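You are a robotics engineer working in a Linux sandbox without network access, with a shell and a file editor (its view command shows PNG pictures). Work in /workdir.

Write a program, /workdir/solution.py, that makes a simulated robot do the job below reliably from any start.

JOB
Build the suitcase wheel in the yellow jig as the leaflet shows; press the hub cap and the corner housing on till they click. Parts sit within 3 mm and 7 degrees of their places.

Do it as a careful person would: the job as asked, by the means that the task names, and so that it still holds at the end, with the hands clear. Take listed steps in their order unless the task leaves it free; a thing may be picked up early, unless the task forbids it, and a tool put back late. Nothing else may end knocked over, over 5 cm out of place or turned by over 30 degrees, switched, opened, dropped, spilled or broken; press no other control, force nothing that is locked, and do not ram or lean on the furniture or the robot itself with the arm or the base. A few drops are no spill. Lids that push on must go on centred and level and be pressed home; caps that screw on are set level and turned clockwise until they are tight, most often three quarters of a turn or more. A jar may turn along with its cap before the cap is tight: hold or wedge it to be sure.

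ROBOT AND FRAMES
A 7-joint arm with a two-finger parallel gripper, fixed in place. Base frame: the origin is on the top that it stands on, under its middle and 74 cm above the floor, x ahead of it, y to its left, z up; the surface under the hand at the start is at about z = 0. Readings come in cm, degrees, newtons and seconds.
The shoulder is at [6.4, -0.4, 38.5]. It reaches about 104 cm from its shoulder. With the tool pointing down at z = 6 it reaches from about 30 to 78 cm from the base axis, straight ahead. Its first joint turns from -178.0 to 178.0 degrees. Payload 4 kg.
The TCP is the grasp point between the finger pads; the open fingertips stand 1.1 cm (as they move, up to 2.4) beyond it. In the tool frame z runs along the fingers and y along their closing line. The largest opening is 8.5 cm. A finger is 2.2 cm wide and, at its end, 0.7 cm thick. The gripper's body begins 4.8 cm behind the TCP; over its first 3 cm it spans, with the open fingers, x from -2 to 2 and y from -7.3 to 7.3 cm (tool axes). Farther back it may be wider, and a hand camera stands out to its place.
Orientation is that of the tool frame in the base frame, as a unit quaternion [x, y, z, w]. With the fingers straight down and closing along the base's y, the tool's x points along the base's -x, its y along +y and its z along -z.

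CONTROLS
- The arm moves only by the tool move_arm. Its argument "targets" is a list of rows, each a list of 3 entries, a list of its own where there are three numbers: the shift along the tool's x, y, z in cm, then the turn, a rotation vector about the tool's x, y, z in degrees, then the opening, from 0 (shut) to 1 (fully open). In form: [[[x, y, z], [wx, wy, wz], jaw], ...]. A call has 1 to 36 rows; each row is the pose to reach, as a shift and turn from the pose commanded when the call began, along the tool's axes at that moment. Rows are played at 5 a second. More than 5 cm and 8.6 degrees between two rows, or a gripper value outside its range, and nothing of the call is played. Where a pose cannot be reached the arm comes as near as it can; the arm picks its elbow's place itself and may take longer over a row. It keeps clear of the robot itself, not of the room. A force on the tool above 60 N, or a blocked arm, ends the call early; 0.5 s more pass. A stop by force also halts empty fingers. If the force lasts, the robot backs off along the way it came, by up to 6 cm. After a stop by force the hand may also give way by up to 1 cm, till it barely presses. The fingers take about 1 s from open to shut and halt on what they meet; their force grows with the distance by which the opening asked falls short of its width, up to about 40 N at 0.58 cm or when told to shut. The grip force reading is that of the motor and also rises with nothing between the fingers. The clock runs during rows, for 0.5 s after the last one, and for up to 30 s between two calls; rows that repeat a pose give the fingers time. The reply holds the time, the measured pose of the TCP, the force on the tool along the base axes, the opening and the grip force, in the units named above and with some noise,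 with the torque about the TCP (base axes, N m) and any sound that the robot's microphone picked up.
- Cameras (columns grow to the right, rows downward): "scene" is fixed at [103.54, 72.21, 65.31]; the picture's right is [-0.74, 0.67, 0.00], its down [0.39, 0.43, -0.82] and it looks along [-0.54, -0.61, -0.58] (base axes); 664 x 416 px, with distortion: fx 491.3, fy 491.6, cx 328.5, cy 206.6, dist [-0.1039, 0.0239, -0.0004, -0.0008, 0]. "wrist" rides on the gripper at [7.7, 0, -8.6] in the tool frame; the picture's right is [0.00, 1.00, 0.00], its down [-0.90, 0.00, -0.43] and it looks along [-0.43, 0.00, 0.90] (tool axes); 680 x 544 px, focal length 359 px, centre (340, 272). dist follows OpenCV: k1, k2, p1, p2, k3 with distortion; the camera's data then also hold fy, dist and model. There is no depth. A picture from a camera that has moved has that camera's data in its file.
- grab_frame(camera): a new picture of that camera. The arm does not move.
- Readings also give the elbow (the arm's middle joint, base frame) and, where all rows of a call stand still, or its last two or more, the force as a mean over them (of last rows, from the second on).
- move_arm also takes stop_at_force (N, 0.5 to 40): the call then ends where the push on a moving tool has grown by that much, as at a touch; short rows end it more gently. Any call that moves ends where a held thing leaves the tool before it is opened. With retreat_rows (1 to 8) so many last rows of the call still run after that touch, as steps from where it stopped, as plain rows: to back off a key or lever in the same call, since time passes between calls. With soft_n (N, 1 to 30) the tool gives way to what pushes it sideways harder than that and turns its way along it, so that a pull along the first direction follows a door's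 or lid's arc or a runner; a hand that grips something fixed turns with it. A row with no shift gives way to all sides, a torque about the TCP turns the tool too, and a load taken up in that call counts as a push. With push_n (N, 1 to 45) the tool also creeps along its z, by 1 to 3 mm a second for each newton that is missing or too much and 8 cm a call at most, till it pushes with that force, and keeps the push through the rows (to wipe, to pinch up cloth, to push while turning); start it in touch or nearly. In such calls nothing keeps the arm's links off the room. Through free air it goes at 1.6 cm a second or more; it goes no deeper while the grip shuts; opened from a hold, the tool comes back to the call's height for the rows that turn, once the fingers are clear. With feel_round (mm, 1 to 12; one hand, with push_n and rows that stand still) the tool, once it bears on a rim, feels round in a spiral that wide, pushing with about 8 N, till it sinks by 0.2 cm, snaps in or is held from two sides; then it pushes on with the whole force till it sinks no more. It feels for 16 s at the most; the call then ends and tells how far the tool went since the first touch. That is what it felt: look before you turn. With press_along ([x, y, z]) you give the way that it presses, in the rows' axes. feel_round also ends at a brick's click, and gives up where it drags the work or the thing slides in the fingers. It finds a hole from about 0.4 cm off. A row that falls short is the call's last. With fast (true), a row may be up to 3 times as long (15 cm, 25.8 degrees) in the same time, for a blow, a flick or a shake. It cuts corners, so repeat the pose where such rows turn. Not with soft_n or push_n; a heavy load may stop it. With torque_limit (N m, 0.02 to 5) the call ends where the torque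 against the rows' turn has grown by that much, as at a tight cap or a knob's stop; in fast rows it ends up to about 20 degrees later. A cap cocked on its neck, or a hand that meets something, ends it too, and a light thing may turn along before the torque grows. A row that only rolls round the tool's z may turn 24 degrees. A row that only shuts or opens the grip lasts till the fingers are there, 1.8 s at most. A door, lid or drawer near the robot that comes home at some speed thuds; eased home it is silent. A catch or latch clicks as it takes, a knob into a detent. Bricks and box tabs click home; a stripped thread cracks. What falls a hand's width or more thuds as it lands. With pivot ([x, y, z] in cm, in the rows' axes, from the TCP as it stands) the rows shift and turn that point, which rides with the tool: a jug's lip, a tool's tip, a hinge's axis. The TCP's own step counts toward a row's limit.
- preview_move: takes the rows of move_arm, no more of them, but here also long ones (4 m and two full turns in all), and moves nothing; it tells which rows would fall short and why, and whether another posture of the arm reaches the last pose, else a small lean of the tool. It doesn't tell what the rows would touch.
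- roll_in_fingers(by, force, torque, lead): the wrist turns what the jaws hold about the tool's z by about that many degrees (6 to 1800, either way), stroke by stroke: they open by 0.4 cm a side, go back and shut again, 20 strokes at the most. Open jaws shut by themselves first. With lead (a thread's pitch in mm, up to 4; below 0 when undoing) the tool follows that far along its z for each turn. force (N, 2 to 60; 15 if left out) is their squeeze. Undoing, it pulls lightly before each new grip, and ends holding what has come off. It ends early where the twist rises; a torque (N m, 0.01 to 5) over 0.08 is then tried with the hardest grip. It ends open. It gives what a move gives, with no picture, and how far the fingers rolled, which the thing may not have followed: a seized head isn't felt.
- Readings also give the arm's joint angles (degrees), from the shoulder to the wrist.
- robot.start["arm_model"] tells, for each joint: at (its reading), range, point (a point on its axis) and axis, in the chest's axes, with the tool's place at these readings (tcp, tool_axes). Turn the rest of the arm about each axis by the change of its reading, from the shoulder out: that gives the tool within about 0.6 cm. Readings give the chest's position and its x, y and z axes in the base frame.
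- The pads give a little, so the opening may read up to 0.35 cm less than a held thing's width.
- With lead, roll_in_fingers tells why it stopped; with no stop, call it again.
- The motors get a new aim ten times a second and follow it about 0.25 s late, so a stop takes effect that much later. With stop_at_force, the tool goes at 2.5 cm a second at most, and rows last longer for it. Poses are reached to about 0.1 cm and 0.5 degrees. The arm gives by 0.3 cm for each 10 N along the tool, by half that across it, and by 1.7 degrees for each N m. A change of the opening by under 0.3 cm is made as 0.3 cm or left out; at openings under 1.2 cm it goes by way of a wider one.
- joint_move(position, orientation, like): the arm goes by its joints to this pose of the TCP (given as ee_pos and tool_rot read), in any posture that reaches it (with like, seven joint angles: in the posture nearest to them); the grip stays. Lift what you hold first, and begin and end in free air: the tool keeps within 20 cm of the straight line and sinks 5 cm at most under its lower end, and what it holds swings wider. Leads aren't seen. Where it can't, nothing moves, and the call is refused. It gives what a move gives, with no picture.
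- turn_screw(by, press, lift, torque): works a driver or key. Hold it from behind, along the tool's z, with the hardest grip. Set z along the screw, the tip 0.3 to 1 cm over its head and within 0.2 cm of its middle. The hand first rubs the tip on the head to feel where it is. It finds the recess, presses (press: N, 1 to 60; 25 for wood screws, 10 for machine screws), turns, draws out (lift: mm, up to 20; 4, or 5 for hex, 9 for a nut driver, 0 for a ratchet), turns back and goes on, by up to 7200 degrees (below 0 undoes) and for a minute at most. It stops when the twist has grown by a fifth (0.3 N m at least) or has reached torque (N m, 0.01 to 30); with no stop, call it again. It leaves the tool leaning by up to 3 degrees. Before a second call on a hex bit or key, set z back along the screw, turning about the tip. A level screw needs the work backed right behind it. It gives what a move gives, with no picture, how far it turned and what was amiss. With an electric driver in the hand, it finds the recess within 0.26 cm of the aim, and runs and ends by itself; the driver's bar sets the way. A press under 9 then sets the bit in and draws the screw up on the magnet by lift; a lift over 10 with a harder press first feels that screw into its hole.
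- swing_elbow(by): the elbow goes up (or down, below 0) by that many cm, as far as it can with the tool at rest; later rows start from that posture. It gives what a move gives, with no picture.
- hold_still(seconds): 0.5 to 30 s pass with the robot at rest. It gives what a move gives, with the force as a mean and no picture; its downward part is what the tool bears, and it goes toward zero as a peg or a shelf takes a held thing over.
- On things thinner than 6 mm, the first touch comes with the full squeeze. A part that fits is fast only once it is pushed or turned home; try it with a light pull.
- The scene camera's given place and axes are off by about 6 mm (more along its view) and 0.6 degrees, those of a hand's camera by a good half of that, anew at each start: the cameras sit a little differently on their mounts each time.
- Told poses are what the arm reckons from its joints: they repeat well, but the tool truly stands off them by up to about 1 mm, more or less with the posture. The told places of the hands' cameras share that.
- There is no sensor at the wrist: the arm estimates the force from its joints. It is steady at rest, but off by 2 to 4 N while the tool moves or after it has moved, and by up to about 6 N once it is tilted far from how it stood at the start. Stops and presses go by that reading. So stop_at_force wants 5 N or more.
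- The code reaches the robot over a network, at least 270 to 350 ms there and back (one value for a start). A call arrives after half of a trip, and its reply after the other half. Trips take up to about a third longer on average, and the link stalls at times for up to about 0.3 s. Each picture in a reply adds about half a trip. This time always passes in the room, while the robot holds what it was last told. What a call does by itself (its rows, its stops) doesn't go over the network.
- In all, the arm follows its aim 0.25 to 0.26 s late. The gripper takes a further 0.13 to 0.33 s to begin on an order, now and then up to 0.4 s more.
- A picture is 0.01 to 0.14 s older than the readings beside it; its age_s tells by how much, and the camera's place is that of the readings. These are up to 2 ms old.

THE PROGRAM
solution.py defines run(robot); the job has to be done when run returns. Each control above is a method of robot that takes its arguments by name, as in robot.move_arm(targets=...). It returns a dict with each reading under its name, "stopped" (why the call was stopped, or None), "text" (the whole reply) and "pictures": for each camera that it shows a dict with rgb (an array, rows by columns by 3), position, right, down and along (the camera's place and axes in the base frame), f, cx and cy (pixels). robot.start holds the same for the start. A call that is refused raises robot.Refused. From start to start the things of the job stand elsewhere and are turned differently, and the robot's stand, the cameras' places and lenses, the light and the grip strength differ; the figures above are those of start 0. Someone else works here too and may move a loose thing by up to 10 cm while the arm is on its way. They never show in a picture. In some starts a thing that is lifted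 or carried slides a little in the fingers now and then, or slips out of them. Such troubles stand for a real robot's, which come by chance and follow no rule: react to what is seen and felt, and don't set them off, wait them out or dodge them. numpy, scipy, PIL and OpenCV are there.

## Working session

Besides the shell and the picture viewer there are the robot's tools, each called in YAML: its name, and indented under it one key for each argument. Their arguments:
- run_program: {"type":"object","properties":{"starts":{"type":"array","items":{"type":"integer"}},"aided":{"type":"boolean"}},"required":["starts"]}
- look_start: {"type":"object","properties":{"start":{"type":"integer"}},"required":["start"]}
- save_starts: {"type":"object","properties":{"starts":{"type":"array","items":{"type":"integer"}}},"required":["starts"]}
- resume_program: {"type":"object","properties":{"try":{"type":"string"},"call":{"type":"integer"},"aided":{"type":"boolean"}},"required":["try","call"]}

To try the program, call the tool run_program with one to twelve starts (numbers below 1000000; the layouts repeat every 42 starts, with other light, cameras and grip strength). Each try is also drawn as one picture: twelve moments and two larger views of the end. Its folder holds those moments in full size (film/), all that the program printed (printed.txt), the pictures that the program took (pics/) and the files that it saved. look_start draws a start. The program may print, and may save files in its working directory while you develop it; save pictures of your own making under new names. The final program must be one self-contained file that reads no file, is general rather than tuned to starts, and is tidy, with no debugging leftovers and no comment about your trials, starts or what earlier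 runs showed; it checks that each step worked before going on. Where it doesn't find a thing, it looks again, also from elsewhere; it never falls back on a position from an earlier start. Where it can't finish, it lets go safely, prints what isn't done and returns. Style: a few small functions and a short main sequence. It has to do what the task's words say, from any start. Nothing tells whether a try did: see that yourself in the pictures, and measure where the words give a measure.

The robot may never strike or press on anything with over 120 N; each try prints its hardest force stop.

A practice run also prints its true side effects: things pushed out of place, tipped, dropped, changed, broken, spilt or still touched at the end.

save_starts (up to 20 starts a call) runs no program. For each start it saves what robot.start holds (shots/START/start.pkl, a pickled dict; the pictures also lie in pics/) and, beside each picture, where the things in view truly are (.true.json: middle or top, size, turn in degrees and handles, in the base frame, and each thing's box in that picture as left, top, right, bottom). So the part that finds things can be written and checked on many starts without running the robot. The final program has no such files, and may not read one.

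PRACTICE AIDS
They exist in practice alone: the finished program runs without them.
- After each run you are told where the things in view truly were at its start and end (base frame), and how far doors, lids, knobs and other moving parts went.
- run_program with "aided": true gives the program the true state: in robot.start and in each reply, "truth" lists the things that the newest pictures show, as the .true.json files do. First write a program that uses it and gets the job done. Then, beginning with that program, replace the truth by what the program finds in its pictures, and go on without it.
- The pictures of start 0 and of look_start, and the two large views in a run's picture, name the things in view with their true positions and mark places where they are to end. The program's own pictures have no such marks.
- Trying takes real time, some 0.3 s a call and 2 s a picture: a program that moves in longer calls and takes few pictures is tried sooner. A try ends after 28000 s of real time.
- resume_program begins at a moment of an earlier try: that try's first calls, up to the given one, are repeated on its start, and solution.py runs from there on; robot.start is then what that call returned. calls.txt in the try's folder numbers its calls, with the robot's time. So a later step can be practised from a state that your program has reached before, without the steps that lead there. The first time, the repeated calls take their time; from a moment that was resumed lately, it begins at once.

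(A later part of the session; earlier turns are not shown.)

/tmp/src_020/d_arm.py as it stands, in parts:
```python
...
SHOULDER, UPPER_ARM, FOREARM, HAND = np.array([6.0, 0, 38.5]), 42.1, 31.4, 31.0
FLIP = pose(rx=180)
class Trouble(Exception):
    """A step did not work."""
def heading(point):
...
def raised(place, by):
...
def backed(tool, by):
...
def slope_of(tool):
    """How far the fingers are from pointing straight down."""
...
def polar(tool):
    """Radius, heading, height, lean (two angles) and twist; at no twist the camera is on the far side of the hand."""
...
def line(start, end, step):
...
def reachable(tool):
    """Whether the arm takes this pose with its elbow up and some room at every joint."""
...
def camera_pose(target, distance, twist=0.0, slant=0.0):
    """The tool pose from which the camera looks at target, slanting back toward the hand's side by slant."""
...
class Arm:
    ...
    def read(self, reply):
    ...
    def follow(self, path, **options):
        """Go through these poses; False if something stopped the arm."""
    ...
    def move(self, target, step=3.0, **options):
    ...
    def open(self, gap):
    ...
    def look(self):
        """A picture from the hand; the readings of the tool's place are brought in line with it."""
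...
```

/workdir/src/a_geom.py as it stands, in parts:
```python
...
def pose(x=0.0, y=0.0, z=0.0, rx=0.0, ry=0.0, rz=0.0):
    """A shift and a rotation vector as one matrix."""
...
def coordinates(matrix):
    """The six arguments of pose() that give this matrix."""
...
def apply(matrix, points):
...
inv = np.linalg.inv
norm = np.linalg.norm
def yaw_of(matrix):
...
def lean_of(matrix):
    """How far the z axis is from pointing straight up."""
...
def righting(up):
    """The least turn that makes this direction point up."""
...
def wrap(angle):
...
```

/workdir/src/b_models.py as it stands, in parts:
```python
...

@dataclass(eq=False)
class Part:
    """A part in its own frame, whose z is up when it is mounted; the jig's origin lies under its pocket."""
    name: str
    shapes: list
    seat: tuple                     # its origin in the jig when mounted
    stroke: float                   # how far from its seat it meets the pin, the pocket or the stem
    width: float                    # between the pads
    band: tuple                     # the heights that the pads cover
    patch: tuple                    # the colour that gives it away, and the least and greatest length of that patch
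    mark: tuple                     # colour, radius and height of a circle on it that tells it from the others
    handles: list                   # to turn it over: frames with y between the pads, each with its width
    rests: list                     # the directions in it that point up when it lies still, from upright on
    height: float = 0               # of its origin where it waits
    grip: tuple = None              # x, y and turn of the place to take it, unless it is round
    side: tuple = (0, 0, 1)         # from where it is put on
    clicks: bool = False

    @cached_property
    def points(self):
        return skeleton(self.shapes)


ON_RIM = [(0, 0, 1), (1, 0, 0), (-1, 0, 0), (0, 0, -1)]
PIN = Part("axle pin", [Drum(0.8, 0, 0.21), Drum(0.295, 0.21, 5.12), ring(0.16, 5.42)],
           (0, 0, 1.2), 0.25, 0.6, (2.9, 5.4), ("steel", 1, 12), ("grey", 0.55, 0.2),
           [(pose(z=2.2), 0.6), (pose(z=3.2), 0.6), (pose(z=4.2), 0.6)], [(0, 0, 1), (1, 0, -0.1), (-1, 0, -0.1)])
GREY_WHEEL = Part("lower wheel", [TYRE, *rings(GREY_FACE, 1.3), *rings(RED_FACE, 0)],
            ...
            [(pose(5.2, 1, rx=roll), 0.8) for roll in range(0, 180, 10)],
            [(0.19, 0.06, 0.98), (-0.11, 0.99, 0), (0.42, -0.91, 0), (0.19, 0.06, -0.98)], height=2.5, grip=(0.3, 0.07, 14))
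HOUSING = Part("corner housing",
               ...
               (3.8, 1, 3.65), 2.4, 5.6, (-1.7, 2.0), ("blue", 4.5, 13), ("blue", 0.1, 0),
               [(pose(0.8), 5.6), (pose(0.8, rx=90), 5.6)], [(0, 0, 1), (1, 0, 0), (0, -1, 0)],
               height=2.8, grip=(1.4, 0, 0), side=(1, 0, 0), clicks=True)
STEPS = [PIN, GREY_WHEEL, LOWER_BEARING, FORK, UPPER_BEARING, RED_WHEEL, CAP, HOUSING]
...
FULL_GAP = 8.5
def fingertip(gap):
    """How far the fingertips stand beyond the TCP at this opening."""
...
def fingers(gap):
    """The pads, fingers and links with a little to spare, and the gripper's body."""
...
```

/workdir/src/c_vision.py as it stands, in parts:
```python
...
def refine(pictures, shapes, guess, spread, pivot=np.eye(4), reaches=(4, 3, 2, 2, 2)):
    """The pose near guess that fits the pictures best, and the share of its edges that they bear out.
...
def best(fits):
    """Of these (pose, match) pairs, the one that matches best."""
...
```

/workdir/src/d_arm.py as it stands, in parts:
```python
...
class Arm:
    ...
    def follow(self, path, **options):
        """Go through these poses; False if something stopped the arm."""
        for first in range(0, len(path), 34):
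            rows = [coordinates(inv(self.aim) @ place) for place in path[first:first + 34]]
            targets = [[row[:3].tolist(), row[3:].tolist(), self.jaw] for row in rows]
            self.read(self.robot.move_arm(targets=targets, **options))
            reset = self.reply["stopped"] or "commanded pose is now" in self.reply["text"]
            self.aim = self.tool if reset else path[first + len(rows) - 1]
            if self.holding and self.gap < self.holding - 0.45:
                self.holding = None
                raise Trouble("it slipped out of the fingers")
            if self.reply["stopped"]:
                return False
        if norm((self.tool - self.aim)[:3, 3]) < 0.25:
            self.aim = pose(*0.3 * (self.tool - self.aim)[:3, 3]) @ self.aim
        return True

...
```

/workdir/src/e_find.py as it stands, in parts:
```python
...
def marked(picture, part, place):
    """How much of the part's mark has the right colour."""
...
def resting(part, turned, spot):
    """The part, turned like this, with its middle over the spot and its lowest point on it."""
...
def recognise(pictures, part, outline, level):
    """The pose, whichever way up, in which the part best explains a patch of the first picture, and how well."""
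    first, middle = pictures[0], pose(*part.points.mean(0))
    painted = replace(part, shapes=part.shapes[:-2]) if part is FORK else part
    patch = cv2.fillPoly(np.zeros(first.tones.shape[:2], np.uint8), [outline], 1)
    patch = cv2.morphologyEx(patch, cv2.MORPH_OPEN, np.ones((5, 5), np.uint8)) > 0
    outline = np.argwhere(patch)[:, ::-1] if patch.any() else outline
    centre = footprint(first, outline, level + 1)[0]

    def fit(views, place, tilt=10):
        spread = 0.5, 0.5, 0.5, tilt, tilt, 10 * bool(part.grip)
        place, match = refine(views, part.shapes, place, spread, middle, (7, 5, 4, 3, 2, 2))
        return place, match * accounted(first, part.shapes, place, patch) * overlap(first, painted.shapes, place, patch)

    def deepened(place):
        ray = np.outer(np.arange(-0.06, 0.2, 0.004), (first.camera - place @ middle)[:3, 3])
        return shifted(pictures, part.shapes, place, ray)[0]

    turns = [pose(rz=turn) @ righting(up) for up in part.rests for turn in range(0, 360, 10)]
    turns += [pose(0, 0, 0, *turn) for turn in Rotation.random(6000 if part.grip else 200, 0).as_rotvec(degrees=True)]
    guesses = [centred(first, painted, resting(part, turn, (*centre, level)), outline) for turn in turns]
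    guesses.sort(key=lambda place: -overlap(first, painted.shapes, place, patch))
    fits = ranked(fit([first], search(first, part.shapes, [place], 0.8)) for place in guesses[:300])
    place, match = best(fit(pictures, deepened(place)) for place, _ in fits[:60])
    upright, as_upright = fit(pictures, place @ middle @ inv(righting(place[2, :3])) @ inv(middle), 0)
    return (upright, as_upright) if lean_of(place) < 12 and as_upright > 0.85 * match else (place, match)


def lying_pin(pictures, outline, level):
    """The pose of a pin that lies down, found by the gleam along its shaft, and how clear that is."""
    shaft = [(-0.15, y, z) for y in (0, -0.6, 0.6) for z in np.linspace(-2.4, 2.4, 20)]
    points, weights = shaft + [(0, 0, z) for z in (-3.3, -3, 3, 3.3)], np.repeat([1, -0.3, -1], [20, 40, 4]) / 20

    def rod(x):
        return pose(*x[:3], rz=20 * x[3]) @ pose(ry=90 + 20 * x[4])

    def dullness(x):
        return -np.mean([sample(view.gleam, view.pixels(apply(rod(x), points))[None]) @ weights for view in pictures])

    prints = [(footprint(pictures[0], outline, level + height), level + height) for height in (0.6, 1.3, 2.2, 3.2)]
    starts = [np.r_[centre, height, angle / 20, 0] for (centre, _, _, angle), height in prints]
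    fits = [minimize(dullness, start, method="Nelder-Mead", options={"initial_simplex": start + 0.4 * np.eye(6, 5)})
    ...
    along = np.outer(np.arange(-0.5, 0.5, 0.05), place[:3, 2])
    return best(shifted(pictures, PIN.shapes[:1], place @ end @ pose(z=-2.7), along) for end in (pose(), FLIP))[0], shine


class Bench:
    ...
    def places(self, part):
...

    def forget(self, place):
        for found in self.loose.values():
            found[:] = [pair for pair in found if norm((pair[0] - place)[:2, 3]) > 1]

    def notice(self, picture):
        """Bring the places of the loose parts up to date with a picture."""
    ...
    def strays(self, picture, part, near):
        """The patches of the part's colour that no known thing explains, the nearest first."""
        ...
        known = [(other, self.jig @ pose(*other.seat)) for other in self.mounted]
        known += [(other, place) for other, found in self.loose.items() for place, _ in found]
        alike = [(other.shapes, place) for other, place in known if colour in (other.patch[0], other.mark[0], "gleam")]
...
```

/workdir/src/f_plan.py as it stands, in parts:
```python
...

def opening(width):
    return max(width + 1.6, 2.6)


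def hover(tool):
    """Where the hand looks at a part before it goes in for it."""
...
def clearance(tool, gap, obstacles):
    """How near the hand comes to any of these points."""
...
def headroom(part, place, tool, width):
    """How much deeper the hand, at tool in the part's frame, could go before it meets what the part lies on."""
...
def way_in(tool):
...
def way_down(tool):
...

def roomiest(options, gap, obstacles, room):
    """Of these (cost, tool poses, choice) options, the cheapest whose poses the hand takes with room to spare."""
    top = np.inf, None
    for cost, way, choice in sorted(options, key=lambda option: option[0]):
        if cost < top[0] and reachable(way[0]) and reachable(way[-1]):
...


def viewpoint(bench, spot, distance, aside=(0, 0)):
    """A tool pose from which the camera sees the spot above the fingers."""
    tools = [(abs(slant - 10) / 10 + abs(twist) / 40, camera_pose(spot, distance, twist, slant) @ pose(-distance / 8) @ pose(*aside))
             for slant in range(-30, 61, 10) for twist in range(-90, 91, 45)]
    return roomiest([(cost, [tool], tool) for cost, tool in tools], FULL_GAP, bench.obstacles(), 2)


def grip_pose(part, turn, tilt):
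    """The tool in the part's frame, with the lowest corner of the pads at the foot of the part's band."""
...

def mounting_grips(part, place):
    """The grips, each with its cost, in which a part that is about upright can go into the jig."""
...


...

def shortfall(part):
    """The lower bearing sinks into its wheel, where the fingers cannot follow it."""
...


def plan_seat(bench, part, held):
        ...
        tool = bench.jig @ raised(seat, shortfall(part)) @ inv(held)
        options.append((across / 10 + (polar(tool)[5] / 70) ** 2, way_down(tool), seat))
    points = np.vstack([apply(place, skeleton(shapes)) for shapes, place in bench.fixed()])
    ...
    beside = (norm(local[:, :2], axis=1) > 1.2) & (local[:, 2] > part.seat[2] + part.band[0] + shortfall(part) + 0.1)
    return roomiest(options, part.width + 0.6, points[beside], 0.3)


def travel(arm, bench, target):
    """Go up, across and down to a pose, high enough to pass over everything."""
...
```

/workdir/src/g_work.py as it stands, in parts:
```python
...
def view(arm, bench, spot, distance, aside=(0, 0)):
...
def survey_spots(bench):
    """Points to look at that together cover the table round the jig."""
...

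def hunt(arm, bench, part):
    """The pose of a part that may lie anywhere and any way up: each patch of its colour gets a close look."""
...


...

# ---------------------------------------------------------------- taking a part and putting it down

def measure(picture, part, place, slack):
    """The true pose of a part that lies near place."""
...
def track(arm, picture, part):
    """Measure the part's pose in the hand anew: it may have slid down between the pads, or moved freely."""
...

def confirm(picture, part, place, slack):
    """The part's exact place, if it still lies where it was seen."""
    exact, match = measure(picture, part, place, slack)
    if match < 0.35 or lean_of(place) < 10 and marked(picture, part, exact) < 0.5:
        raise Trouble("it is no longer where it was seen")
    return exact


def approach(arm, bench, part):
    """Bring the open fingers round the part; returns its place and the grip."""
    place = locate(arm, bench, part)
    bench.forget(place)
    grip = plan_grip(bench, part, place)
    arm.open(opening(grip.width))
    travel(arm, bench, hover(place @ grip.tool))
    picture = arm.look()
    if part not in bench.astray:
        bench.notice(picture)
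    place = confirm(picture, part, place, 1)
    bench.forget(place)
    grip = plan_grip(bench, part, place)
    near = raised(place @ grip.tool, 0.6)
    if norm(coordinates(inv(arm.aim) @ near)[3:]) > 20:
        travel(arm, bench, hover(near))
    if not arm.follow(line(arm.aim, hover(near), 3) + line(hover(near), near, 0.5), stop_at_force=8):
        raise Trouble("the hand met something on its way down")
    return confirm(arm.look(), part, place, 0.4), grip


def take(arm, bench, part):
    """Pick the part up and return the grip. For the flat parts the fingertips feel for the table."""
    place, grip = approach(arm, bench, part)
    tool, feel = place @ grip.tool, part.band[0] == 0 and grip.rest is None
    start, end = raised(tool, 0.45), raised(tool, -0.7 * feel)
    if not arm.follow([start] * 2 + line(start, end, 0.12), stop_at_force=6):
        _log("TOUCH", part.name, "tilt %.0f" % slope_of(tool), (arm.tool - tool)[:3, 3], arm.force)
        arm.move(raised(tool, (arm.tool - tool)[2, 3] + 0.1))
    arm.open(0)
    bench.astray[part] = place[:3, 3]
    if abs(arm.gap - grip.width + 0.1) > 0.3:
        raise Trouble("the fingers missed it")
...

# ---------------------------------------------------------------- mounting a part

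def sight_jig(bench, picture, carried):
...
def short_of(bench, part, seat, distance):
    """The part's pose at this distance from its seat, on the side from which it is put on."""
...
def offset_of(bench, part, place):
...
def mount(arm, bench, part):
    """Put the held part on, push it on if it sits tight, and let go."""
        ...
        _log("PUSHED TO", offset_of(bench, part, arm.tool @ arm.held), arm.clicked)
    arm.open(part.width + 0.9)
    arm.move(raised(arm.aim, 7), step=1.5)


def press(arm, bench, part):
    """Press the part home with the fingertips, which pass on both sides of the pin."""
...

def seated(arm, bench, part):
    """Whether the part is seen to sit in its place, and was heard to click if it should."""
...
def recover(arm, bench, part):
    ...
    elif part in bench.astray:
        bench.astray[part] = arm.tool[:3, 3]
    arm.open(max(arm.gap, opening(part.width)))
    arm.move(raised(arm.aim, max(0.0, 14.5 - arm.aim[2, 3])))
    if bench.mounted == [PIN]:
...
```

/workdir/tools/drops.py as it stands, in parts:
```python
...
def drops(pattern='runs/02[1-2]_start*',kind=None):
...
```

View /workdir/view/b.jpg

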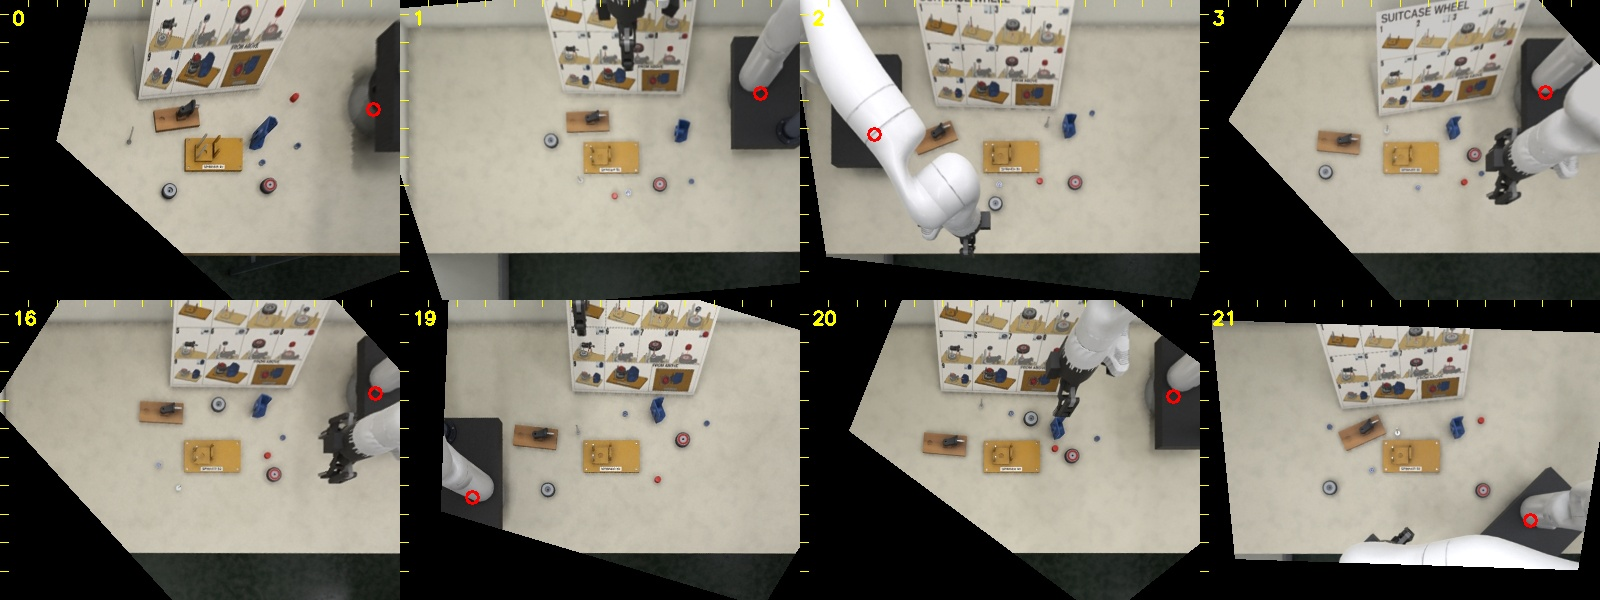

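```bash
cd /workdir; cp -r src /tmp/src_021; python3 - <<'E'
import re
def sub(f,a,b):
    s=open(f).read(); assert s.count(a)==1,(f,a,s.count(a)); open(f,'w').write(s.replace(a,b))
f='src/b_models.py'
sub(f,"""    rests: list                     # the directions in it that point up when it lies still, from upright on
""","""    rests: list                     # the ways to lay it down, upright first; from the others a turn about y rights it
""")
sub(f,"ON_RIM = [(0, 0, 1), (1, 0, 0), (-1, 0, 0), (0, 0, -1)]","ON_RIM = [pose(ry=lean) for lean in (0, 70, -70, 90, -90, 180)]")
sub(f,"[(pose(z=2.2), 0.6), (pose(z=3.2), 0.6), (pose(z=4.2), 0.6)], [(0, 0, 1), (1, 0, -0.1), (-1, 0, -0.1)])",
      "[(pose(z=height), 0.6) for height in (1.8, 2.8, 3.8, 4.8)], [pose(ry=lean) for lean in (0, 96, -96)])")
sub(f,"""            [(0.19, 0.06, 0.98), (-0.11, 0.99, 0), (0.42, -0.91, 0), (0.19, 0.06, -0.98)], height=2.5, grip=(0.3, 0.07, 14))""",
"""            [pose(rz=90) @ righting(up) for up in ((3, 1, 16), (-1, 9, 0), (6, -13, 0), (3, 1, -16))],
            height=2.5, grip=(0.3, 0.07, 14))""")
sub(f,"""[(pose(0.8), 5.6), (pose(0.8, rx=90), 5.6)], [(0, 0, 1), (1, 0, 0), (0, -1, 0)],""",
"""[(pose(0.8), 5.6), (pose(0.8, rx=90), 5.6), (pose(1.5, rz=90), 3)],
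               [pose(), pose(ry=-90), pose(rz=90) @ pose(rx=-90)],""")
f='src/e_find.py'
sub(f,"turns = [pose(rz=turn) @ righting(up) for up in part.rests for turn in range(0, 360, 10)]","turns = [pose(rz=turn) @ rest for rest in part.rests for turn in range(0, 360, 10)]")
sub(f,'''    def forget(self, place):
        for found in self.loose.values():
            found[:] = [pair for pair in found if norm((pair[0] - place)[:2, 3]) > 1]
''','''    def forget(self, part, place):
        """Strike out what was seen where this part is."""
        points = apply(place, part.points)[:, :2]
        for found in self.loose.values():
            found[:] = [pair for pair in found if norm(points - pair[0][:2, 3], axis=1).min() > 0.8]
''')
sub(f,"known += [(other, place) for other, found in self.loose.items() for place, _ in found]",
      "known += [(other, place) for other, found in self.loose.items() for place, _ in found if other.patch != part.patch]")
f='src/d_arm.py'
sub(f,"""            self.read(self.robot.move_arm(targets=targets, **options))
""","""            try:
                self.read(self.robot.move_arm(targets=targets, **options))
            except self.robot.Refused as refusal:
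                raise Trouble(f"a move was refused ({refusal})") from refusal
""")

f='src/f_plan.py'
s=open(f).read()
a=s.index("@dataclass\nclass Grip"); b=s.index("def opening")
s=s[:a]+s[b:]
a=s.index("def mounting_grips"); b=s.index("def shortfall")
s=s[:a]+'''def mounting_grips(bench, part, place):
    """The tool poses in a part's frame, each with its cost, in which it can go from an upright stand into the jig."""
    if lean_of(place) > lean_of(part.rests[0]) + 6 or place[2, 3] > bench.jig[2, 3] + part.height + 0.5:
        return
    for turn, tilt in product(range(0, 360, 180 if part.grip else 10), range(-25, 46, 5)):
        grip = grip_pose(part, turn, tilt)
        short = max(0.0, -0.1 - headroom(part, place, grip, part.width))
        if short < 0.8 and reachable(place @ grip) and (not part.grip or reachable(bench.jig @ pose(*part.seat) @ grip)):
            yield (abs(tilt) + slope_of(place @ grip)) / 10 + 8 * short, backed(grip, short)


def plan_grip(bench, part, place):
    """The tool's pose in the part's frame in which to take it for mounting."""
    options = [(cost + (polar(place @ grip)[5] / 50) ** 2, way_in(place @ grip), grip)
               for cost, grip in mounting_grips(bench, part, place)]
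    return roomiest(options, opening(part.width), np.vstack([bench.obstacles(), apply(place, part.points)]), 0.7)


def strain(tool):
    """The cost of a leaning pose; to lean sideways the arm swings its elbow far out, toward the room's walls."""
    _, _, _, sideways, outward, twist = polar(tool)
    return (sideways / 4) ** 2 + (outward / 35) ** 2 + (twist / 70) ** 2


def plan_turn(bench, part, place):
    """How to take a part as it lies and lay it down nearer to upright: the tool in its frame, the width, the rest."""
    options = []
    for (handle, width), turn, swing in product(part.handles, range(0, 360, 180 if part.grip else 10), range(0, 360, 5)):
        middle = handle @ pose(rz=turn) @ backed(pose(ry=swing), fingertip(width))
        if slope_of(place @ middle) > 62 or strain(place @ middle) > 40:
            continue
        for rest, aside in product(part.rests, (-0.6, 0, 0.6)):
            rest, grip = rest if part.grip else rest @ pose(rz=-turn), middle @ pose(aside)
            depth = min(1.1, headroom(part, place, grip, width), headroom(part, rest, grip, width)) - 0.1
            grip = backed(grip, -depth)
            if slope_of(rest @ grip) < 62 and depth > 0.1 and clearance(grip, width + 0.4, part.points) > 0:
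                cost = lean_of(rest) / 4 + strain(place @ grip) + (slope_of(rest @ grip) / 35) ** 2 + abs(aside) - 2 * depth
                options.append((cost, way_in(place @ grip), width + 1.4, (grip, width, rest)))
    return roomiest(options, np.vstack([bench.obstacles(), apply(place, part.points)]), 0.5)


def plan_rest(bench, part, arm, rest):
    """Where to lay the held part, turned like rest: on a clear spot in easy reach, and so that the next turn is easy."""
    obstacles, options = bench.obstacles(), []
    for radius, swing in product((46, 41, 52), range(-44, 45, 4)):
        ahead = pose(SHOULDER[0], rz=heading(bench.jig[:3, 3]) + swing) @ pose(radius, 0, bench.jig[2, 3])
        crowding = max(0, 10 - norm((obstacles - ahead[:3, 3])[:, :2], axis=1).min()) ** 2 + abs(radius - 46)
        for turn in range(0, 360, 10) if -23 < (inv(bench.jig) @ ahead)[1, 3] < 16 else []:
            place = ahead @ resting(part, pose(rz=turn) @ rest, (0, 0, 0))
            tool, askew = place @ inv(arm.held), wrap(yaw_of(inv(bench.jig) @ place)) / 90 * bool(part.grip)
            askew = askew if lean_of(rest) < 20 else wrap(2 * turn) / 20
            options.append((crowding + strain(tool) + askew ** 2, way_down(tool) + way_in(tool), opening(arm.holding), place))
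    return roomiest(options, obstacles, 1.5)


'''+s[b:]
s=s.replace('''def roomiest(options, gap, obstacles, room):
    """Of these (cost, tool poses, choice) options, the cheapest whose poses the hand takes with room to spare."""
    top = np.inf, None
    for cost, way, choice in sorted''','''def roomiest(options, obstacles, room):
    """Of these (cost, tool poses, gap, choice) options, the cheapest whose poses the hand takes with room to spare."""
    top = np.inf, None
    for cost, way, gap, choice in sorted''')
s=s.replace("roomiest([(cost, [tool], tool) for cost, tool in tools], FULL_GAP, bench.obstacles(), 2)","roomiest([(cost, [tool], FULL_GAP, tool) for cost, tool in tools], bench.obstacles(), 2)")
s=s.replace("way_in(place @ grip), grip)\n","way_in(place @ grip), opening(part.width), grip)\n").replace("roomiest(options, opening(part.width), np.vstack","roomiest(options, np.vstack")
s=s.replace("way_down(tool), seat))","way_down(tool), part.width + 0.6, seat))").replace("roomiest(options, part.width + 0.6, points[beside], 0.3)","roomiest(options, points[beside], 0.3)")
open(f,'w').write(s)

f='src/g_work.py'
s=open(f).read()
a=s.index("def hunt"); b=s.index("# ---------------------------------------------------------------- taking a part")
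s=s[:a]+'''def examine(arm, bench, part, centre):
    """The part's pose and its match, if the patch at centre is that part, seen closely from three sides."""
    level = bench.jig[2, 3]
    pictures = [view(arm, bench, (*centre, level + 1), 26, aside) for aside in ((0, -5), (0, 5), (-7, 0))]
    found = [bench.strays(picture, part, centre) for picture in pictures]
    outlines = [outline for outline, _, _ in found[0][:2]]
    fits = [recognise(pictures, part, outline, level) for outline in outlines]
    return best(fits + [lying_pin(pictures, outline, level) for outline in outlines if part is PIN])


def hunt(arm, bench, part):
    """The pose of a part that may lie anywhere and any way up: each patch of its colour gets a close look."""
    spots, tried = survey_spots(bench), []
    near = bench.astray.get(part, spots[0])
    arm.open(FULL_GAP)
    for spot in [(*near[:2], bench.jig[2, 3])] + spots:
        picture = view(arm, bench, spot, 46)
        bench.notice(picture)
        for _, centre, _ in bench.strays(picture, part, near)[:4]:
            if all(norm(centre - other) > 2 for other in tried):
                tried.append(centre)
                place, match = examine(arm, bench, part, centre)
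                if match > 0.16:
                    bench.astray[part] = place[:3, 3]
                    return place
    raise Trouble("it was not found")


def locate(arm, bench, part):
    """Where the part lies; the table is looked over until it turns up."""
    for spot in [] if part in bench.astray else survey_spots(bench):
        if bench.places(part):
            return bench.places(part)[0][0]
        bench.notice(view(arm, bench, spot, 46))
    return hunt(arm, bench, part)


'''+s[b:]
a=s.index("def confirm"); b=s.index("# ---------------------------------------------------------------- mounting a part")
s=s[:a]+'''def confirm(picture, part, place, slack):
    """The part's exact place, if it still lies where it was seen."""
    exact, match = measure(picture, part, place, slack)
    if match < 0.35 or marked(picture, part, exact) < 0.5:
        raise Trouble("it is no longer where it was seen")
    return exact


def reach_in(arm, bench, tool):
    """Bring the open fingers round a part, to a little above this pose."""
    near = raised(tool, 0.6)
    if norm(coordinates(inv(arm.aim) @ near)[3:]) > 20:
        travel(arm, bench, hover(near))
    if not arm.follow(line(arm.aim, hover(near), 3) + line(hover(near), near, 0.5), stop_at_force=8):
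        raise Trouble("the hand met something on its way down")


def grasp(arm, place, grip, width, deeper):
    """Go down to the grip, or by up to deeper below it till the fingertips feel the ground, and shut them."""
    tool = place @ grip
    start, spring = raised(tool, 0.45), max(0.1, fingertip(width) - fingertip(arm.gap))
    if not arm.follow([start] * 2 + line(start, raised(tool, -deeper), 0.12), stop_at_force=6):
        _log("TOUCH", "tilt %.0f" % slope_of(tool), (arm.tool - tool)[:3, 3], arm.force)
        arm.move(raised(tool, (arm.tool - tool)[2, 3] + spring))
    arm.open(0)
    if abs(arm.gap - width + 0.1) > 0.3:
        raise Trouble("the fingers missed it")
    arm.holding, arm.held = width, inv(raised(tool, (arm.tool - tool)[2, 3])) @ place


def take(arm, bench, part, place):
    """Pick up a part that stands upright, measuring it on the way in and in the hand."""
    bench.forget(part, place)
    arm.open(opening(part.width))
    travel(arm, bench, hover(place @ plan_grip(bench, part, place)))
    picture = arm.look()
    bench.notice(picture)
    place = confirm(picture, part, place, 1)
    bench.forget(part, place)
    grip = plan_grip(bench, part, place)
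    reach_in(arm, bench, place @ grip)
    place = confirm(arm.look(), part, place, 0.4)
    bench.astray[part] = place[:3, 3]
    grasp(arm, place, grip, part.width, 0.7 * (part.band[0] == 0))
    track(arm, arm.look(), part)
    arm.move(raised(arm.aim, 2), step=0.5)


def set_down(arm, bench, part, rest):
    """Put the held part on the table, turned like rest, and return its place."""
    place = plan_rest(bench, part, arm, rest)
    target = place @ inv(arm.held)
    travel(arm, bench, raised(target, 2))
    arm.follow(line(arm.aim, raised(target, -1), 0.15), stop_at_force=6)
    arm.move(raised(target, (arm.tool - target)[2, 3] + 0.08))
    _log("SET DOWN", part.name, (arm.tool - target)[:3, 3], "up", rest[2, :3], "polar", polar(target))
    bench.astray[part] = place[:3, 3]
    arm.open(opening(arm.holding))
    arm.move(hover(arm.aim), step=1)
    return place


def turn_over(arm, bench, part, place):
    """Move a part that has toppled, or lies on something, to a clear spot and toward upright; returns its new place."""
    bench.notice(view(arm, bench, survey_spots(bench)[0], 46))
    bench.forget(part, place)
    grip, width, rest = plan_turn(bench, part, place)
    arm.open(width + 1.4)
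    travel(arm, bench, hover(raised(place @ grip, 0.6)))
    reach_in(arm, bench, place @ grip)
    grasp(arm, place, grip, width, 0.4)
    arm.move(raised(arm.aim, 2), step=0.5)
    place = set_down(arm, bench, part, rest)
    return place if lean_of(rest) < 20 else hunt(arm, bench, part)


def fetch(arm, bench, part):
    """Take the part so that it can be mounted."""
    place = locate(arm, bench, part)
    for _ in range(6):
        if any(mounting_grips(bench, part, place)):
            return take(arm, bench, part, place)
        place = turn_over(arm, bench, part, place)
    raise Trouble("it does not come upright")


'''+s[b:]
a=s.index("def seated")
s=s[:a]+'''def standing_off(arm, bench, part):
    """How far short of its seat the part is seen on the pin, on the stem or in the pocket; None if it is not there."""
    picture, seat = arm.look(), pose(*part.seat)
    sight_jig(bench, picture, [(part.shapes, bench.jig @ seat)])
    picture.screens = [(fingers(arm.gap), picture.tool)]
    spread = *0.04 + 0.3 * np.array(part.side), 0.4, 0.4, 2 * bool(part.grip)
    place, match = best(refine([picture], part.shapes, short_of(bench, part, seat, distance), spread)
                        for distance in np.arange(0, part.stroke + 0.3, 0.25))
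    offset = offset_of(bench, part, place)
    left = offset @ part.side
    _log("RESTS AT", offset, round(match, 2), "mark %.2f" % marked(picture, part, place), "lean %.1f" % lean_of(inv(bench.jig) @ place))
    if match > 0.35 and marked(picture, part, place) > 0.5 and norm(np.cross(offset, part.side)) < 0.3:
        return left


def seated(arm, bench, part):
    """Whether the part is seen to sit in its place, and was heard to click if it should."""
    left = standing_off(arm, bench, part)
    if left is None:
        raise Trouble("it is not in its place")
    return arm.clicked if part.clicks else left < 0.36


def is_on(arm, bench, part):
    """Whether a part that was last seen near its seat is still there, if not yet home."""
    seat = apply(bench.jig, part.seat)
    if norm((bench.astray.get(part, np.inf) - seat)[:2]) > 8:
        return False
    arm.open(FULL_GAP)
    travel(arm, bench, viewpoint(bench, seat, 20, slant=25))
    return standing_off(arm, bench, part) is not None


def install(arm, bench, part):
    """Fetch one part, mount it, and press it home if it is not there yet."""
    if not is_on(arm, bench, part):
        fetch(arm, bench, part)
        mount(arm, bench, part)
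    if shortfall(part) or not seated(arm, bench, part):
        if part is not PIN:
            press(arm, bench, part)
        if not seated(arm, bench, part):
            raise Trouble("it does not go home")
    bench.mounted.append(part)
    arm.clicked = False


def let_go(arm, bench, part):
    """Empty the hand and lift it clear."""
    if arm.holding:
        set_down(arm, bench, part, part.rests[0])
    elif part in bench.astray:
        bench.astray[part] = arm.tool[:3, 3]
    arm.open(max(arm.gap, opening(part.width)))
    arm.move(raised(arm.aim, max(0.0, 14.5 - arm.aim[2, 3])))


def assemble(arm, bench):
    """Mount the parts in the leaflet's order; a step that did not work is begun again."""
    for attempt in range(12):
        try:
            if attempt:
                let_go(arm, bench, part)
            if attempt and bench.mounted == [PIN] and not is_on(arm, bench, PIN):
                bench.mounted.pop()
            for part in STEPS[len(bench.mounted):]:
                install(arm, bench, part)
            return
        except Trouble as trouble:
            print(f"{part.name}: {trouble}")
            _log("TROUBLE", trouble)
'''
s=s.replace("    arm.open(part.width + 0.9)\n","    bench.astray[part] = arm.tool[:3, 3]\n    arm.open(part.width + 0.9)\n")
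open(f,'w').write(s)
sub('src/f_plan.py','''def viewpoint(bench, spot, distance, aside=(0, 0)):
    """A tool pose from which the camera sees the spot above the fingers."""
    tools = [(abs(slant - 10) / 10 + abs(twist) / 40, camera_pose(spot, distance, twist, slant) @ pose(-distance / 8) @ pose(*aside))
             for slant in range(-30, 61, 10) for twist in range(-90, 91, 45)]
    return roomiest([(cost, [tool], FULL_GAP, tool) for cost, tool in tools], bench.obstacles(), 2)
''','''def viewpoint(bench, spot, distance, aside=(0, 0), slant=10):
    """A tool pose from which the camera sees the spot above the fingers, at about this slant."""
    options = []
    for more, twist in product(range(-40, 51, 10), range(-90, 91, 45)):
        tool = camera_pose(spot, distance, twist, slant + more) @ pose(-distance / 8) @ pose(*aside)
        options.append((abs(more) / 10 + abs(twist) / 40, [tool], FULL_GAP, tool))
    return roomiest(options, bench.obstacles(), 2)
''')
sub('src/e_find.py','for end in (pose(), FLIP))[0], shine','for end in (pose(), FLIP))[0], shine - 0.36')
E
cat > /tmp/p1.py <<'E'
exec(open('tools/drops.py').read())
import types
_log=lambda *a:None
R=pickle.load(open('/tmp/rec_all.pkl','rb'))
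for (n,part,b,P,d),place in zip(drops(),R):
    if place is None or (len(sys.argv)>1 and sys.argv[1] not in part.name): continue
    out=f"{n:7s}{part.name[-7:]:8s} lean {lean_of(place):3.0f} r {polar(place@FLIP)[0]:.0f} z {place[2,3]:.1f}:"
    t0=time.time()
    try:
        for k in range(5):
            b.forget(part,place)
            if any(mounting_grips(b,part,place)):
                g=plan_grip(b,part,place); out+=" mount"; break
            grip,width,rest=plan_turn(b,part,place)
            arm=types.SimpleNamespace(held=inv(grip),holding=width)
            p2=plan_rest(b,part,arm,rest)
            f=lambda t:"(%.0f %.0f %.0f)"%tuple(polar(t)[3:])
            out+=f" {f(place@grip)}>{f(p2@grip)}r{polar(p2@grip)[0]:.0f} L{lean_of(rest):.0f} |"
            place=p2
            if 20<lean_of(rest)<80 and part.width==5: place=resting(part,pose(),(*place[:2,3],b.jig[2,3]))
            elif 20<lean_of(rest)<80: place=resting(part,pose(rz=yaw_of(p2@inv(rest)))@pose(ry=90*np.sign(p2[0,2]*0+ (rest[0,2]))),(*place[:2,3],b.jig[2,3]))
    except Trouble as t: out+=" FAIL "+str(t)
    print(out,"%.0fs"%(time.time()-t0),flush=True)
E
OMP_NUM_THREADS=1 timeout 570 python3 /tmp/p1.py
```

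```text
021.0  xle pin  lean  99 r 76 z 0.8: (-1 -11 -66)>(0 -9 0)r46 L96 | (-0 36 0)>(21 -56 21)r50 L0 | mount 3s
021.0  bearing  lean   0 r 37 z -0.0: mount 1s
021.0  hub cap  lean   0 r 46 z -0.0: mount 0s
021.11 xle pin  lean 111 r 38 z 1.8: (-1 0 78)>(0 -14 0)r48 L96 | (-0 36 0)>(-21 -56 -21)r50 L0 | mount 4s
021.11 bearing  lean   0 r 37 z 1.4: (0 0 -31)>(-0 0 -0)r46 L0 | mount 5s
021.11 el fork  lean  90 r 35 z 2.5: (-1 43 66)>(15 -52 119)r52 L11 | mount 1s
021.11 hub cap  lean 178 r 45 z 1.2: (-1 1 -30)>(-0 0 0)r46 L180 | (-0 35 0)>(-19 -51 -21)r50 L90 | (2 5 -20)>(0 -15 0)r46 L70 | (0 35 -0)>(19 -52 21)r51 L0 | mount 6s
021.12 xle pin  lean  97 r 72 z 0.9: (2 -7 15)>(0 -9 0)r46 L96 | (-0 36 0)>(21 -56 21)r50 L0 | mount 3s
021.12 bearing  lean   0 r 57 z -0.0: mount 0s
021.12 el fork  lean  13 r 61 z 2.4: FAIL the hand has no room to get there 0s
021.12 hub cap  lean   0 r 48 z -0.1: mount 0s
021.13 xle pin  lean 111 r 56 z 3.0: (-17 -54 -28)>(-37 -41 138)r44 L0 | mount 2s
021.13 housing  lean  87 r 43 z 0.1: (3 -1 2)>(0 -0 -91)r46 L90 | (0 35 -1)>(19 -52 20)r51 L0 | mount 1s
021.13 r wheel  lean   0 r 72 z -0.0: mount 0s
021.13 hub cap  lean 178 r 46 z 2.0: (4 31 -4)>(21 -56 21)r50 L90 | (-2 5 20)>(0 -15 0)r46 L70 | (-0 35 0)>(19 -52 21)r51 L0 | mount 4s
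021.14 xle pin  lean   0 r 53 z 1.1: (0 0 -9)>(-0 0 -0)r46 L0 | mount 6s
021.14 bearing  lean   0 r 60 z -0.0: mount 2s
021.14 el fork  lean  22 r 54 z 1.9: (-1 -17 43)>(1 -20 12)r42 L11 | mount 2s
021.15 xle pin  lean  90 r 50 z 1.1: (-0 0 25)>(-0 6 0)r46 L96 | (-0 36 0)>(-21 -56 -21)r50 L0 | mount 6s
021.15 r wheel  lean   0 r 68 z -0.0: mount 0s
021.15 hub cap  lean   0 r 41 z -0.0: mount 1s
021.3  xle pin  lean   0 r 50 z 1.5: (-0 -0 -24)>(-0 0 0)r45 L0 | mount 10s
021.3  bearing  lean   0 r 52 z 0.8: (-4 3 46)>(-0 5 0)r46 L0 | mount 5s
021.3  el fork  lean  89 r 64 z 1.1: (-1 0 44)>(1 0 -79)r47 L90 | (6 -29 -82)>(-21 -54 53)r52 L11 | mount 2s
021.4  xle pin  lean  94 r 58 z 2.5: (2 -3 35)>(-0 -6 -0)r39 L96 | (-0 -1 -0)>(-0 -1 -0)r41 L96 | (-0 -1 -0)>(-0 -1 -0)r41 L96 | (-0 -1 -0)>(-0 -1 -0)r41 L96 | (-0 -1 -0)>(-0 -1 -0)r41 L96 | 9s
021.4  bearing  lean   0 r 79 z 0.0: mount 0s
021.4  el fork  lean  12 r 81 z 1.1: mount 0s
021.5  xle pin  lean  98 r 69 z 1.0: (-2 1 53)>(0 4 -0)r46 L96 | (-0 -1 -0)>(-0 -1 -0)r46 L96 | (-0 -1 -0)>(-0 -1 -0)r46 L96 | (-0 -1 -0)>(-0 -1 -0)r46 L96 | (-0 -1 -0)>(-0 -1 -0)r46 L96 | 7s
021.5  el fork  lean  75 r 57 z 4.0: (9 -26 -14)>(-27 -56 63)r48 L11 | mount 1s
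021.5  hub cap  lean   0 r 51 z -0.1: mount 1s
021.6  xle pin  lean  99 r 82 z 0.9: (-4 -25 -9)>(-5 -29 -10)r45 L96 | (-3 37 -12)>(21 -56 21)r50 L0 | mount 3s
021.6  housing  lean  90 r 44 z 0.0: (-16 -5 -76)>(20 0 91)r46 L90 | (0 35 -1)>(19 -52 20)r51 L0 | mount 2s
021.6  el fork  lean 167 r 63 z 1.0: (1 -6 -14)>(-0 -8 -48)r48 L169 | (2 29 -58)>(22 -57 -55)r51 L90 | (-1 28 77)>(22 -58 113)r51 L11 | mount 4s
021.6  hub cap  lean   0 r 53 z -0.0: mount 0s
021.8  xle pin  lean  97 r 54 z 0.9: (2 -0 88)>(-0 -1 -0)r46 L96 | (-0 -1 -0)>(-0 -1 -0)r46 L96 | (-0 -1 -0)>(-0 -1 -0)r46 L96 | (-0 -1 -0)>(-0 -1 -0)r46 L96 | (-0 -1 -0)>(-0 -1 -0)r46 L96 | 7s
021.8  el fork  lean 167 r 70 z 1.0: (-13 -50 52)>(19 -57 -35)r53 L90 | (-13 24 -58)>(23 -57 -72)r50 L11 | mount 2s
021.8  hub cap  lean   0 r 58 z -0.1: mount 0s
021.9  xle pin  lean  94 r 50 z 1.4: (2 -11 69)>(0 -4 0)r40 L96 | (-0 41 0)>(-19 -51 -21)r50 L0 | mount 5s
021.9  housing  lean  90 r 28 z -0.2: (0 -0 28)>(0 -0 -91)r41 L90 | (0 40 -1)>(17 -47 20)r51 L0 | mount 1s
021.9  el fork  lean  90 r 53 z 1.1: (2 23 -66)>(3 23 -69)r43 L90 | (1 0 -69)>(1 0 -79)r42 L90 | (1 0 -79)>(1 0 -79)r42 L90 | (1 0 -79)>(1 0 -79)r42 L90 | (1 0 -79)>(1 0 -79)r42 L90 | 5s
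021.9  hub cap  lean  85 r 47 z 2.2: FAIL the hand has no room to get there 5s
```

```bash
cd /workdir; python3 - <<'E'
def sub(f,a,b):
    s=open(f).read(); assert s.count(a)==1,(f,a,s.count(a)); open(f,'w').write(s.replace(a,b))
f='src/f_plan.py'
sub(f,"options.append((cost, way_in(place @ grip), width + 1.4, (grip, width, rest)))","options.append((cost, way_down(place @ grip), width + 1.4, (grip, width, rest)))")
s=open(f).read()
a=s.index("def plan_rest"); b=s.index("def shortfall")
s=s[:a]+'''def awkwardness(bench, part, place):
    """The cost of a place for the next grip. A part is righted best by a hand that swings straight in or out."""
    radius, turn = polar(place)[:2]
    if lean_of(place) < 20:
        return abs(radius - 48) / 3 + bool(part.grip) * (wrap(yaw_of(place) - yaw_of(bench.jig)) / 60) ** 2
    axes = pose(rz=-turn) @ place
    return (6 * axes[0, 1]) ** 2 + (abs(radius - 40) + 3 if axes[0, 2] > 0.5 else abs(radius - 61))


def plan_rest(bench, part, arm, rest):
    """The place on a clear spot beside the jig where to lay the held part, turned like rest."""
    obstacles, options = bench.obstacles(), []
    for radius, swing in product((40, 45, 50, 56, 62), range(-45, 46, 5)):
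        spot = apply(pose(SHOULDER[0], rz=heading(bench.jig[:3, 3]) + swing), (radius, 0, bench.jig[2, 3]))
        crowding = max(0, 10 - norm((obstacles - spot)[:, :2], axis=1).min()) ** 2
        for turn in range(0, 360, 10) if -23 < apply(inv(bench.jig), spot)[1] < 16 else []:
            place = resting(part, pose(rz=heading(spot) + turn) @ rest, spot)
            tool = place @ inv(arm.held)
            cost = crowding + strain(tool) + awkwardness(bench, part, place)
            options.append((cost, way_down(tool), opening(arm.holding), place))
    return roomiest(options, obstacles, 1.5)


'''+s[b:]
open(f,'w').write(s)
f='src/g_work.py'
s=open(f).read()
a=s.index("def reach_in"); b=s.index("def grasp")
s=s[:a]+'''def reach_in(arm, start, tool):
    """Bring the open fingers round a part, from start to a little above this pose."""
    if not arm.follow(line(arm.aim, start, 3) + line(start, raised(tool, 0.6), 0.5), stop_at_force=8):
        raise Trouble("the hand met something on its way down")


'''+s[b:]
open(f,'w').write(s)
sub(f,'''def take(arm, bench, part, place):
    """Pick up a part that stands upright, measuring it on the way in and in the hand."""
    bench.forget(part, place)
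    arm.open(opening(part.width))
    travel(arm, bench, hover(place @ plan_grip(bench, part, place)))
''','''def take(arm, bench, part, place, grip):
    """Pick up a part that stands upright, measuring it on the way in and in the hand."""
    arm.open(opening(part.width))
    travel(arm, bench, hover(place @ grip))
''')
sub(f,'''    reach_in(arm, bench, place @ grip)
    place = confirm(''','''    start = hover(raised(place @ grip, 0.6))
    if norm(coordinates(inv(arm.aim) @ start)[3:]) > 20:
        travel(arm, bench, start)
    reach_in(arm, start, place @ grip)
    place = confirm(''')
sub(f,'''    travel(arm, bench, hover(raised(place @ grip, 0.6)))
    reach_in(arm, bench, place @ grip)
''','''    travel(arm, bench, raised(place @ grip, 7))
    reach_in(arm, arm.aim, place @ grip)
''')
sub(f,"    arm.move(hover(arm.aim), step=1)\n","    arm.move(raised(arm.aim, 6), step=1)\n")
sub(f,'''        if any(mounting_grips(bench, part, place)):
            return take(arm, bench, part, place)
        place = turn_over(arm, bench, part, place)
''','''        bench.forget(part, place)
        try:
            grip = plan_grip(bench, part, place)
        except Trouble:
            place = turn_over(arm, bench, part, place)
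        else:
            return take(arm, bench, part, place, grip)
''')
sub('/tmp/p1.py','''            if any(mounting_grips(b,part,place)):
                g=plan_grip(b,part,place); out+=" mount"; break
''','''            try:
                g=plan_grip(b,part,place); out+=" mount"; break
            except Trouble: pass
''')
sub('/tmp/p1.py','''    print(out,"%.0fs"''','''    if not out.endswith(": mount"): print(out,"%.0fs"''')
E
python3 -c "
import pickle;print([j['range'] for j in (lambda m:m['joints'] if isinstance(m,dict) else m)(pickle.load(open('shots/0/start.pkl','rb'))['arm_model'])])"
OMP_NUM_THREADS=1 timeout 570 python3 /tmp/p1.py
```

```text
021.0  xle pin  lean  99 r 76 z 0.8: (-1 -11 -66)>(0 -9 0)r45 L96 | (-0 41 0)>(0 -55 0)r54 L0 | mount 2s
021.11 xle pin  lean 111 r 38 z 1.8: (-1 0 78)>(0 -14 0)r47 L96 | (-0 41 0)>(0 -55 0)r60 L0 | mount 3s
021.11 bearing  lean   0 r 37 z 1.4: (0 0 -31)>(-0 0 -0)r45 L0 | mount 4s
021.11 el fork  lean  90 r 35 z 2.5: (-1 43 66)>(2 54 -79)r41 L11 | mount 1s
021.11 hub cap  lean 178 r 45 z 1.2: (-1 1 -30)>(0 0 -80)r62 L180 | (-0 -45 -0)>(0 45 -0)r47 L90 | (-0 -5 -0)>(0 15 -0)r62 L70 | (-0 -45 -0)>(0 45 -0)r46 L0 | mount 5s
021.12 xle pin  lean  97 r 72 z 0.9: (2 -7 15)>(0 -9 0)r45 L96 | (-0 41 0)>(0 -55 0)r54 L0 | mount 3s
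021.12 el fork  lean  13 r 61 z 2.4: (2 -51 -43)>(4 -53 -43)r51 L11 | mount 2s
021.13 xle pin  lean 111 r 56 z 3.0: (-17 -54 -28)>(-18 52 19)r42 L0 | mount 2s
021.13 housing  lean  87 r 43 z 0.1: (3 -1 2)>(-0 0 90)r62 L90 | (0 -45 0)>(-0 45 1)r45 L0 | (-0 0 1)>(-0 -0 61)r50 L0 | mount 1s
021.13 hub cap  lean 178 r 46 z 2.0: (4 31 -4)>(0 -60 0)r54 L90 | (-0 5 0)>(-3 -15 -10)r40 L70 | (5 30 -10)>(-0 -60 -0)r54 L0 | mount 3s
021.14 xle pin  lean   0 r 53 z 1.1: (0 0 -9)>(-0 0 -0)r50 L0 | mount 5s
021.14 el fork  lean  22 r 54 z 1.9: (-1 -17 43)>(1 -20 12)r41 L11 | mount 2s
021.15 xle pin  lean  90 r 50 z 1.1: (-0 0 25)>(-0 6 0)r45 L96 | (-0 41 0)>(0 -55 0)r54 L0 | mount 5s
021.3  xle pin  lean   0 r 50 z 1.5: (-0 -0 -24)>(-0 0 0)r49 L0 | mount 8s
021.3  bearing  lean   0 r 52 z 0.8: (-4 3 46)>(-0 5 0)r50 L0 | mount 4s
021.3  el fork  lean  89 r 64 z 1.1: (-1 0 44)>(1 1 -61)r64 L90 | (4 -41 -70)>(0 -55 61)r55 L11 | mount 2s
021.4  xle pin  lean  94 r 58 z 2.5: (-1 1 34)>(-0 -1 -0)r63 L96 | (-0 -46 -0)>(0 50 -0)r42 L0 | mount 4s
021.5  xle pin  lean  98 r 69 z 1.0: (-2 1 53)>(0 4 -0)r56 L96 | (-0 -46 -0)>(0 50 -0)r42 L0 | mount 3s
021.5  el fork  lean  75 r 57 z 4.0: (9 -26 -14)>(-5 -62 84)r53 L11 | mount 1s
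021.6  xle pin  lean  99 r 82 z 0.9: (-4 -25 -9)>(0 -29 0)r44 L96 | (-0 41 0)>(0 -55 0)r54 L0 | mount 3s
021.6  housing  lean  90 r 44 z 0.0: (-16 -5 -76)>(20 0 91)r40 L90 | (0 40 -1)>(-0 -50 -1)r50 L0 | mount 2s
021.6  el fork  lean 167 r 63 z 1.0: (1 -6 -14)>(6 -6 -1)r59 L169 | (-3 10 -3)>(-3 10 -3)r60 L169 | (-3 10 -3)>(-3 10 -3)r60 L169 | (-3 10 -3)>(-3 10 -3)r60 L169 | (-3 10 -3)>(-3 10 -3)r60 L169 | 5s
021.8  xle pin  lean  97 r 54 z 0.9: (2 -0 88)>(-0 -1 -0)r56 L96 | (-0 -46 -0)>(0 50 -0)r42 L0 | mount 2s
021.8  el fork  lean 167 r 70 z 1.0: (0 -9 52)>(-3 -6 7)r59 L169 | (-2 -11 7)>(-2 -11 7)r59 L169 | (-2 -11 7)>(-2 -11 7)r59 L169 | (-2 -11 7)>(-2 -11 7)r59 L169 | (-2 -11 7)>(-2 -11 7)r59 L169 | 5s
021.9  xle pin  lean  94 r 50 z 1.4: (2 -11 69)>(0 -4 0)r39 L96 | (-0 41 0)>(0 -55 0)r54 L0 | mount 4s
021.9  housing  lean  90 r 28 z -0.2: (0 -0 28)>(-0 0 90)r62 L90 | (0 -45 0)>(-1 45 1)r40 L0 | (-0 0 1)>(-0 -0 81)r40 L0 | mount 1s
021.9  el fork  lean  90 r 53 z 1.1: (2 23 -66)>(-0 23 -60)r58 L90 | (4 -41 -70)>(1 -55 61)r61 L11 | mount 2s
021.9  hub cap  lean  85 r 47 z 2.2: FAIL the hand has no room to get there 4sTraceback (most recent call last):
  File "<string>", line 2, in <module>
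    import pickle;print([j['range'] for j in (lambda m:m['joints'] if isinstance(m,dict) else m)(pickle.load(open('shots/0/start.pkl','rb'))['arm_model'])])
                                             ~~~~~~~~~~~~~~~~~~~~~~~~~~~~~~~~~~~~~~~~~~~~~~~~~~~^^^^^^^^^^^^^^^^^^^^^^^^^^^^^^^^^^^^^^^^^^^^^^^^^^^^^^^^^^
  File "<string>", line 2, in <lambda>
    import pickle;print([j['range'] for j in (lambda m:m['joints'] if isinstance(m,dict) else m)(pickle.load(open('shots/0/start.pkl','rb'))['arm_model'])])
                                                       ~^^^^^^^^^^
KeyError: 'joints'
```

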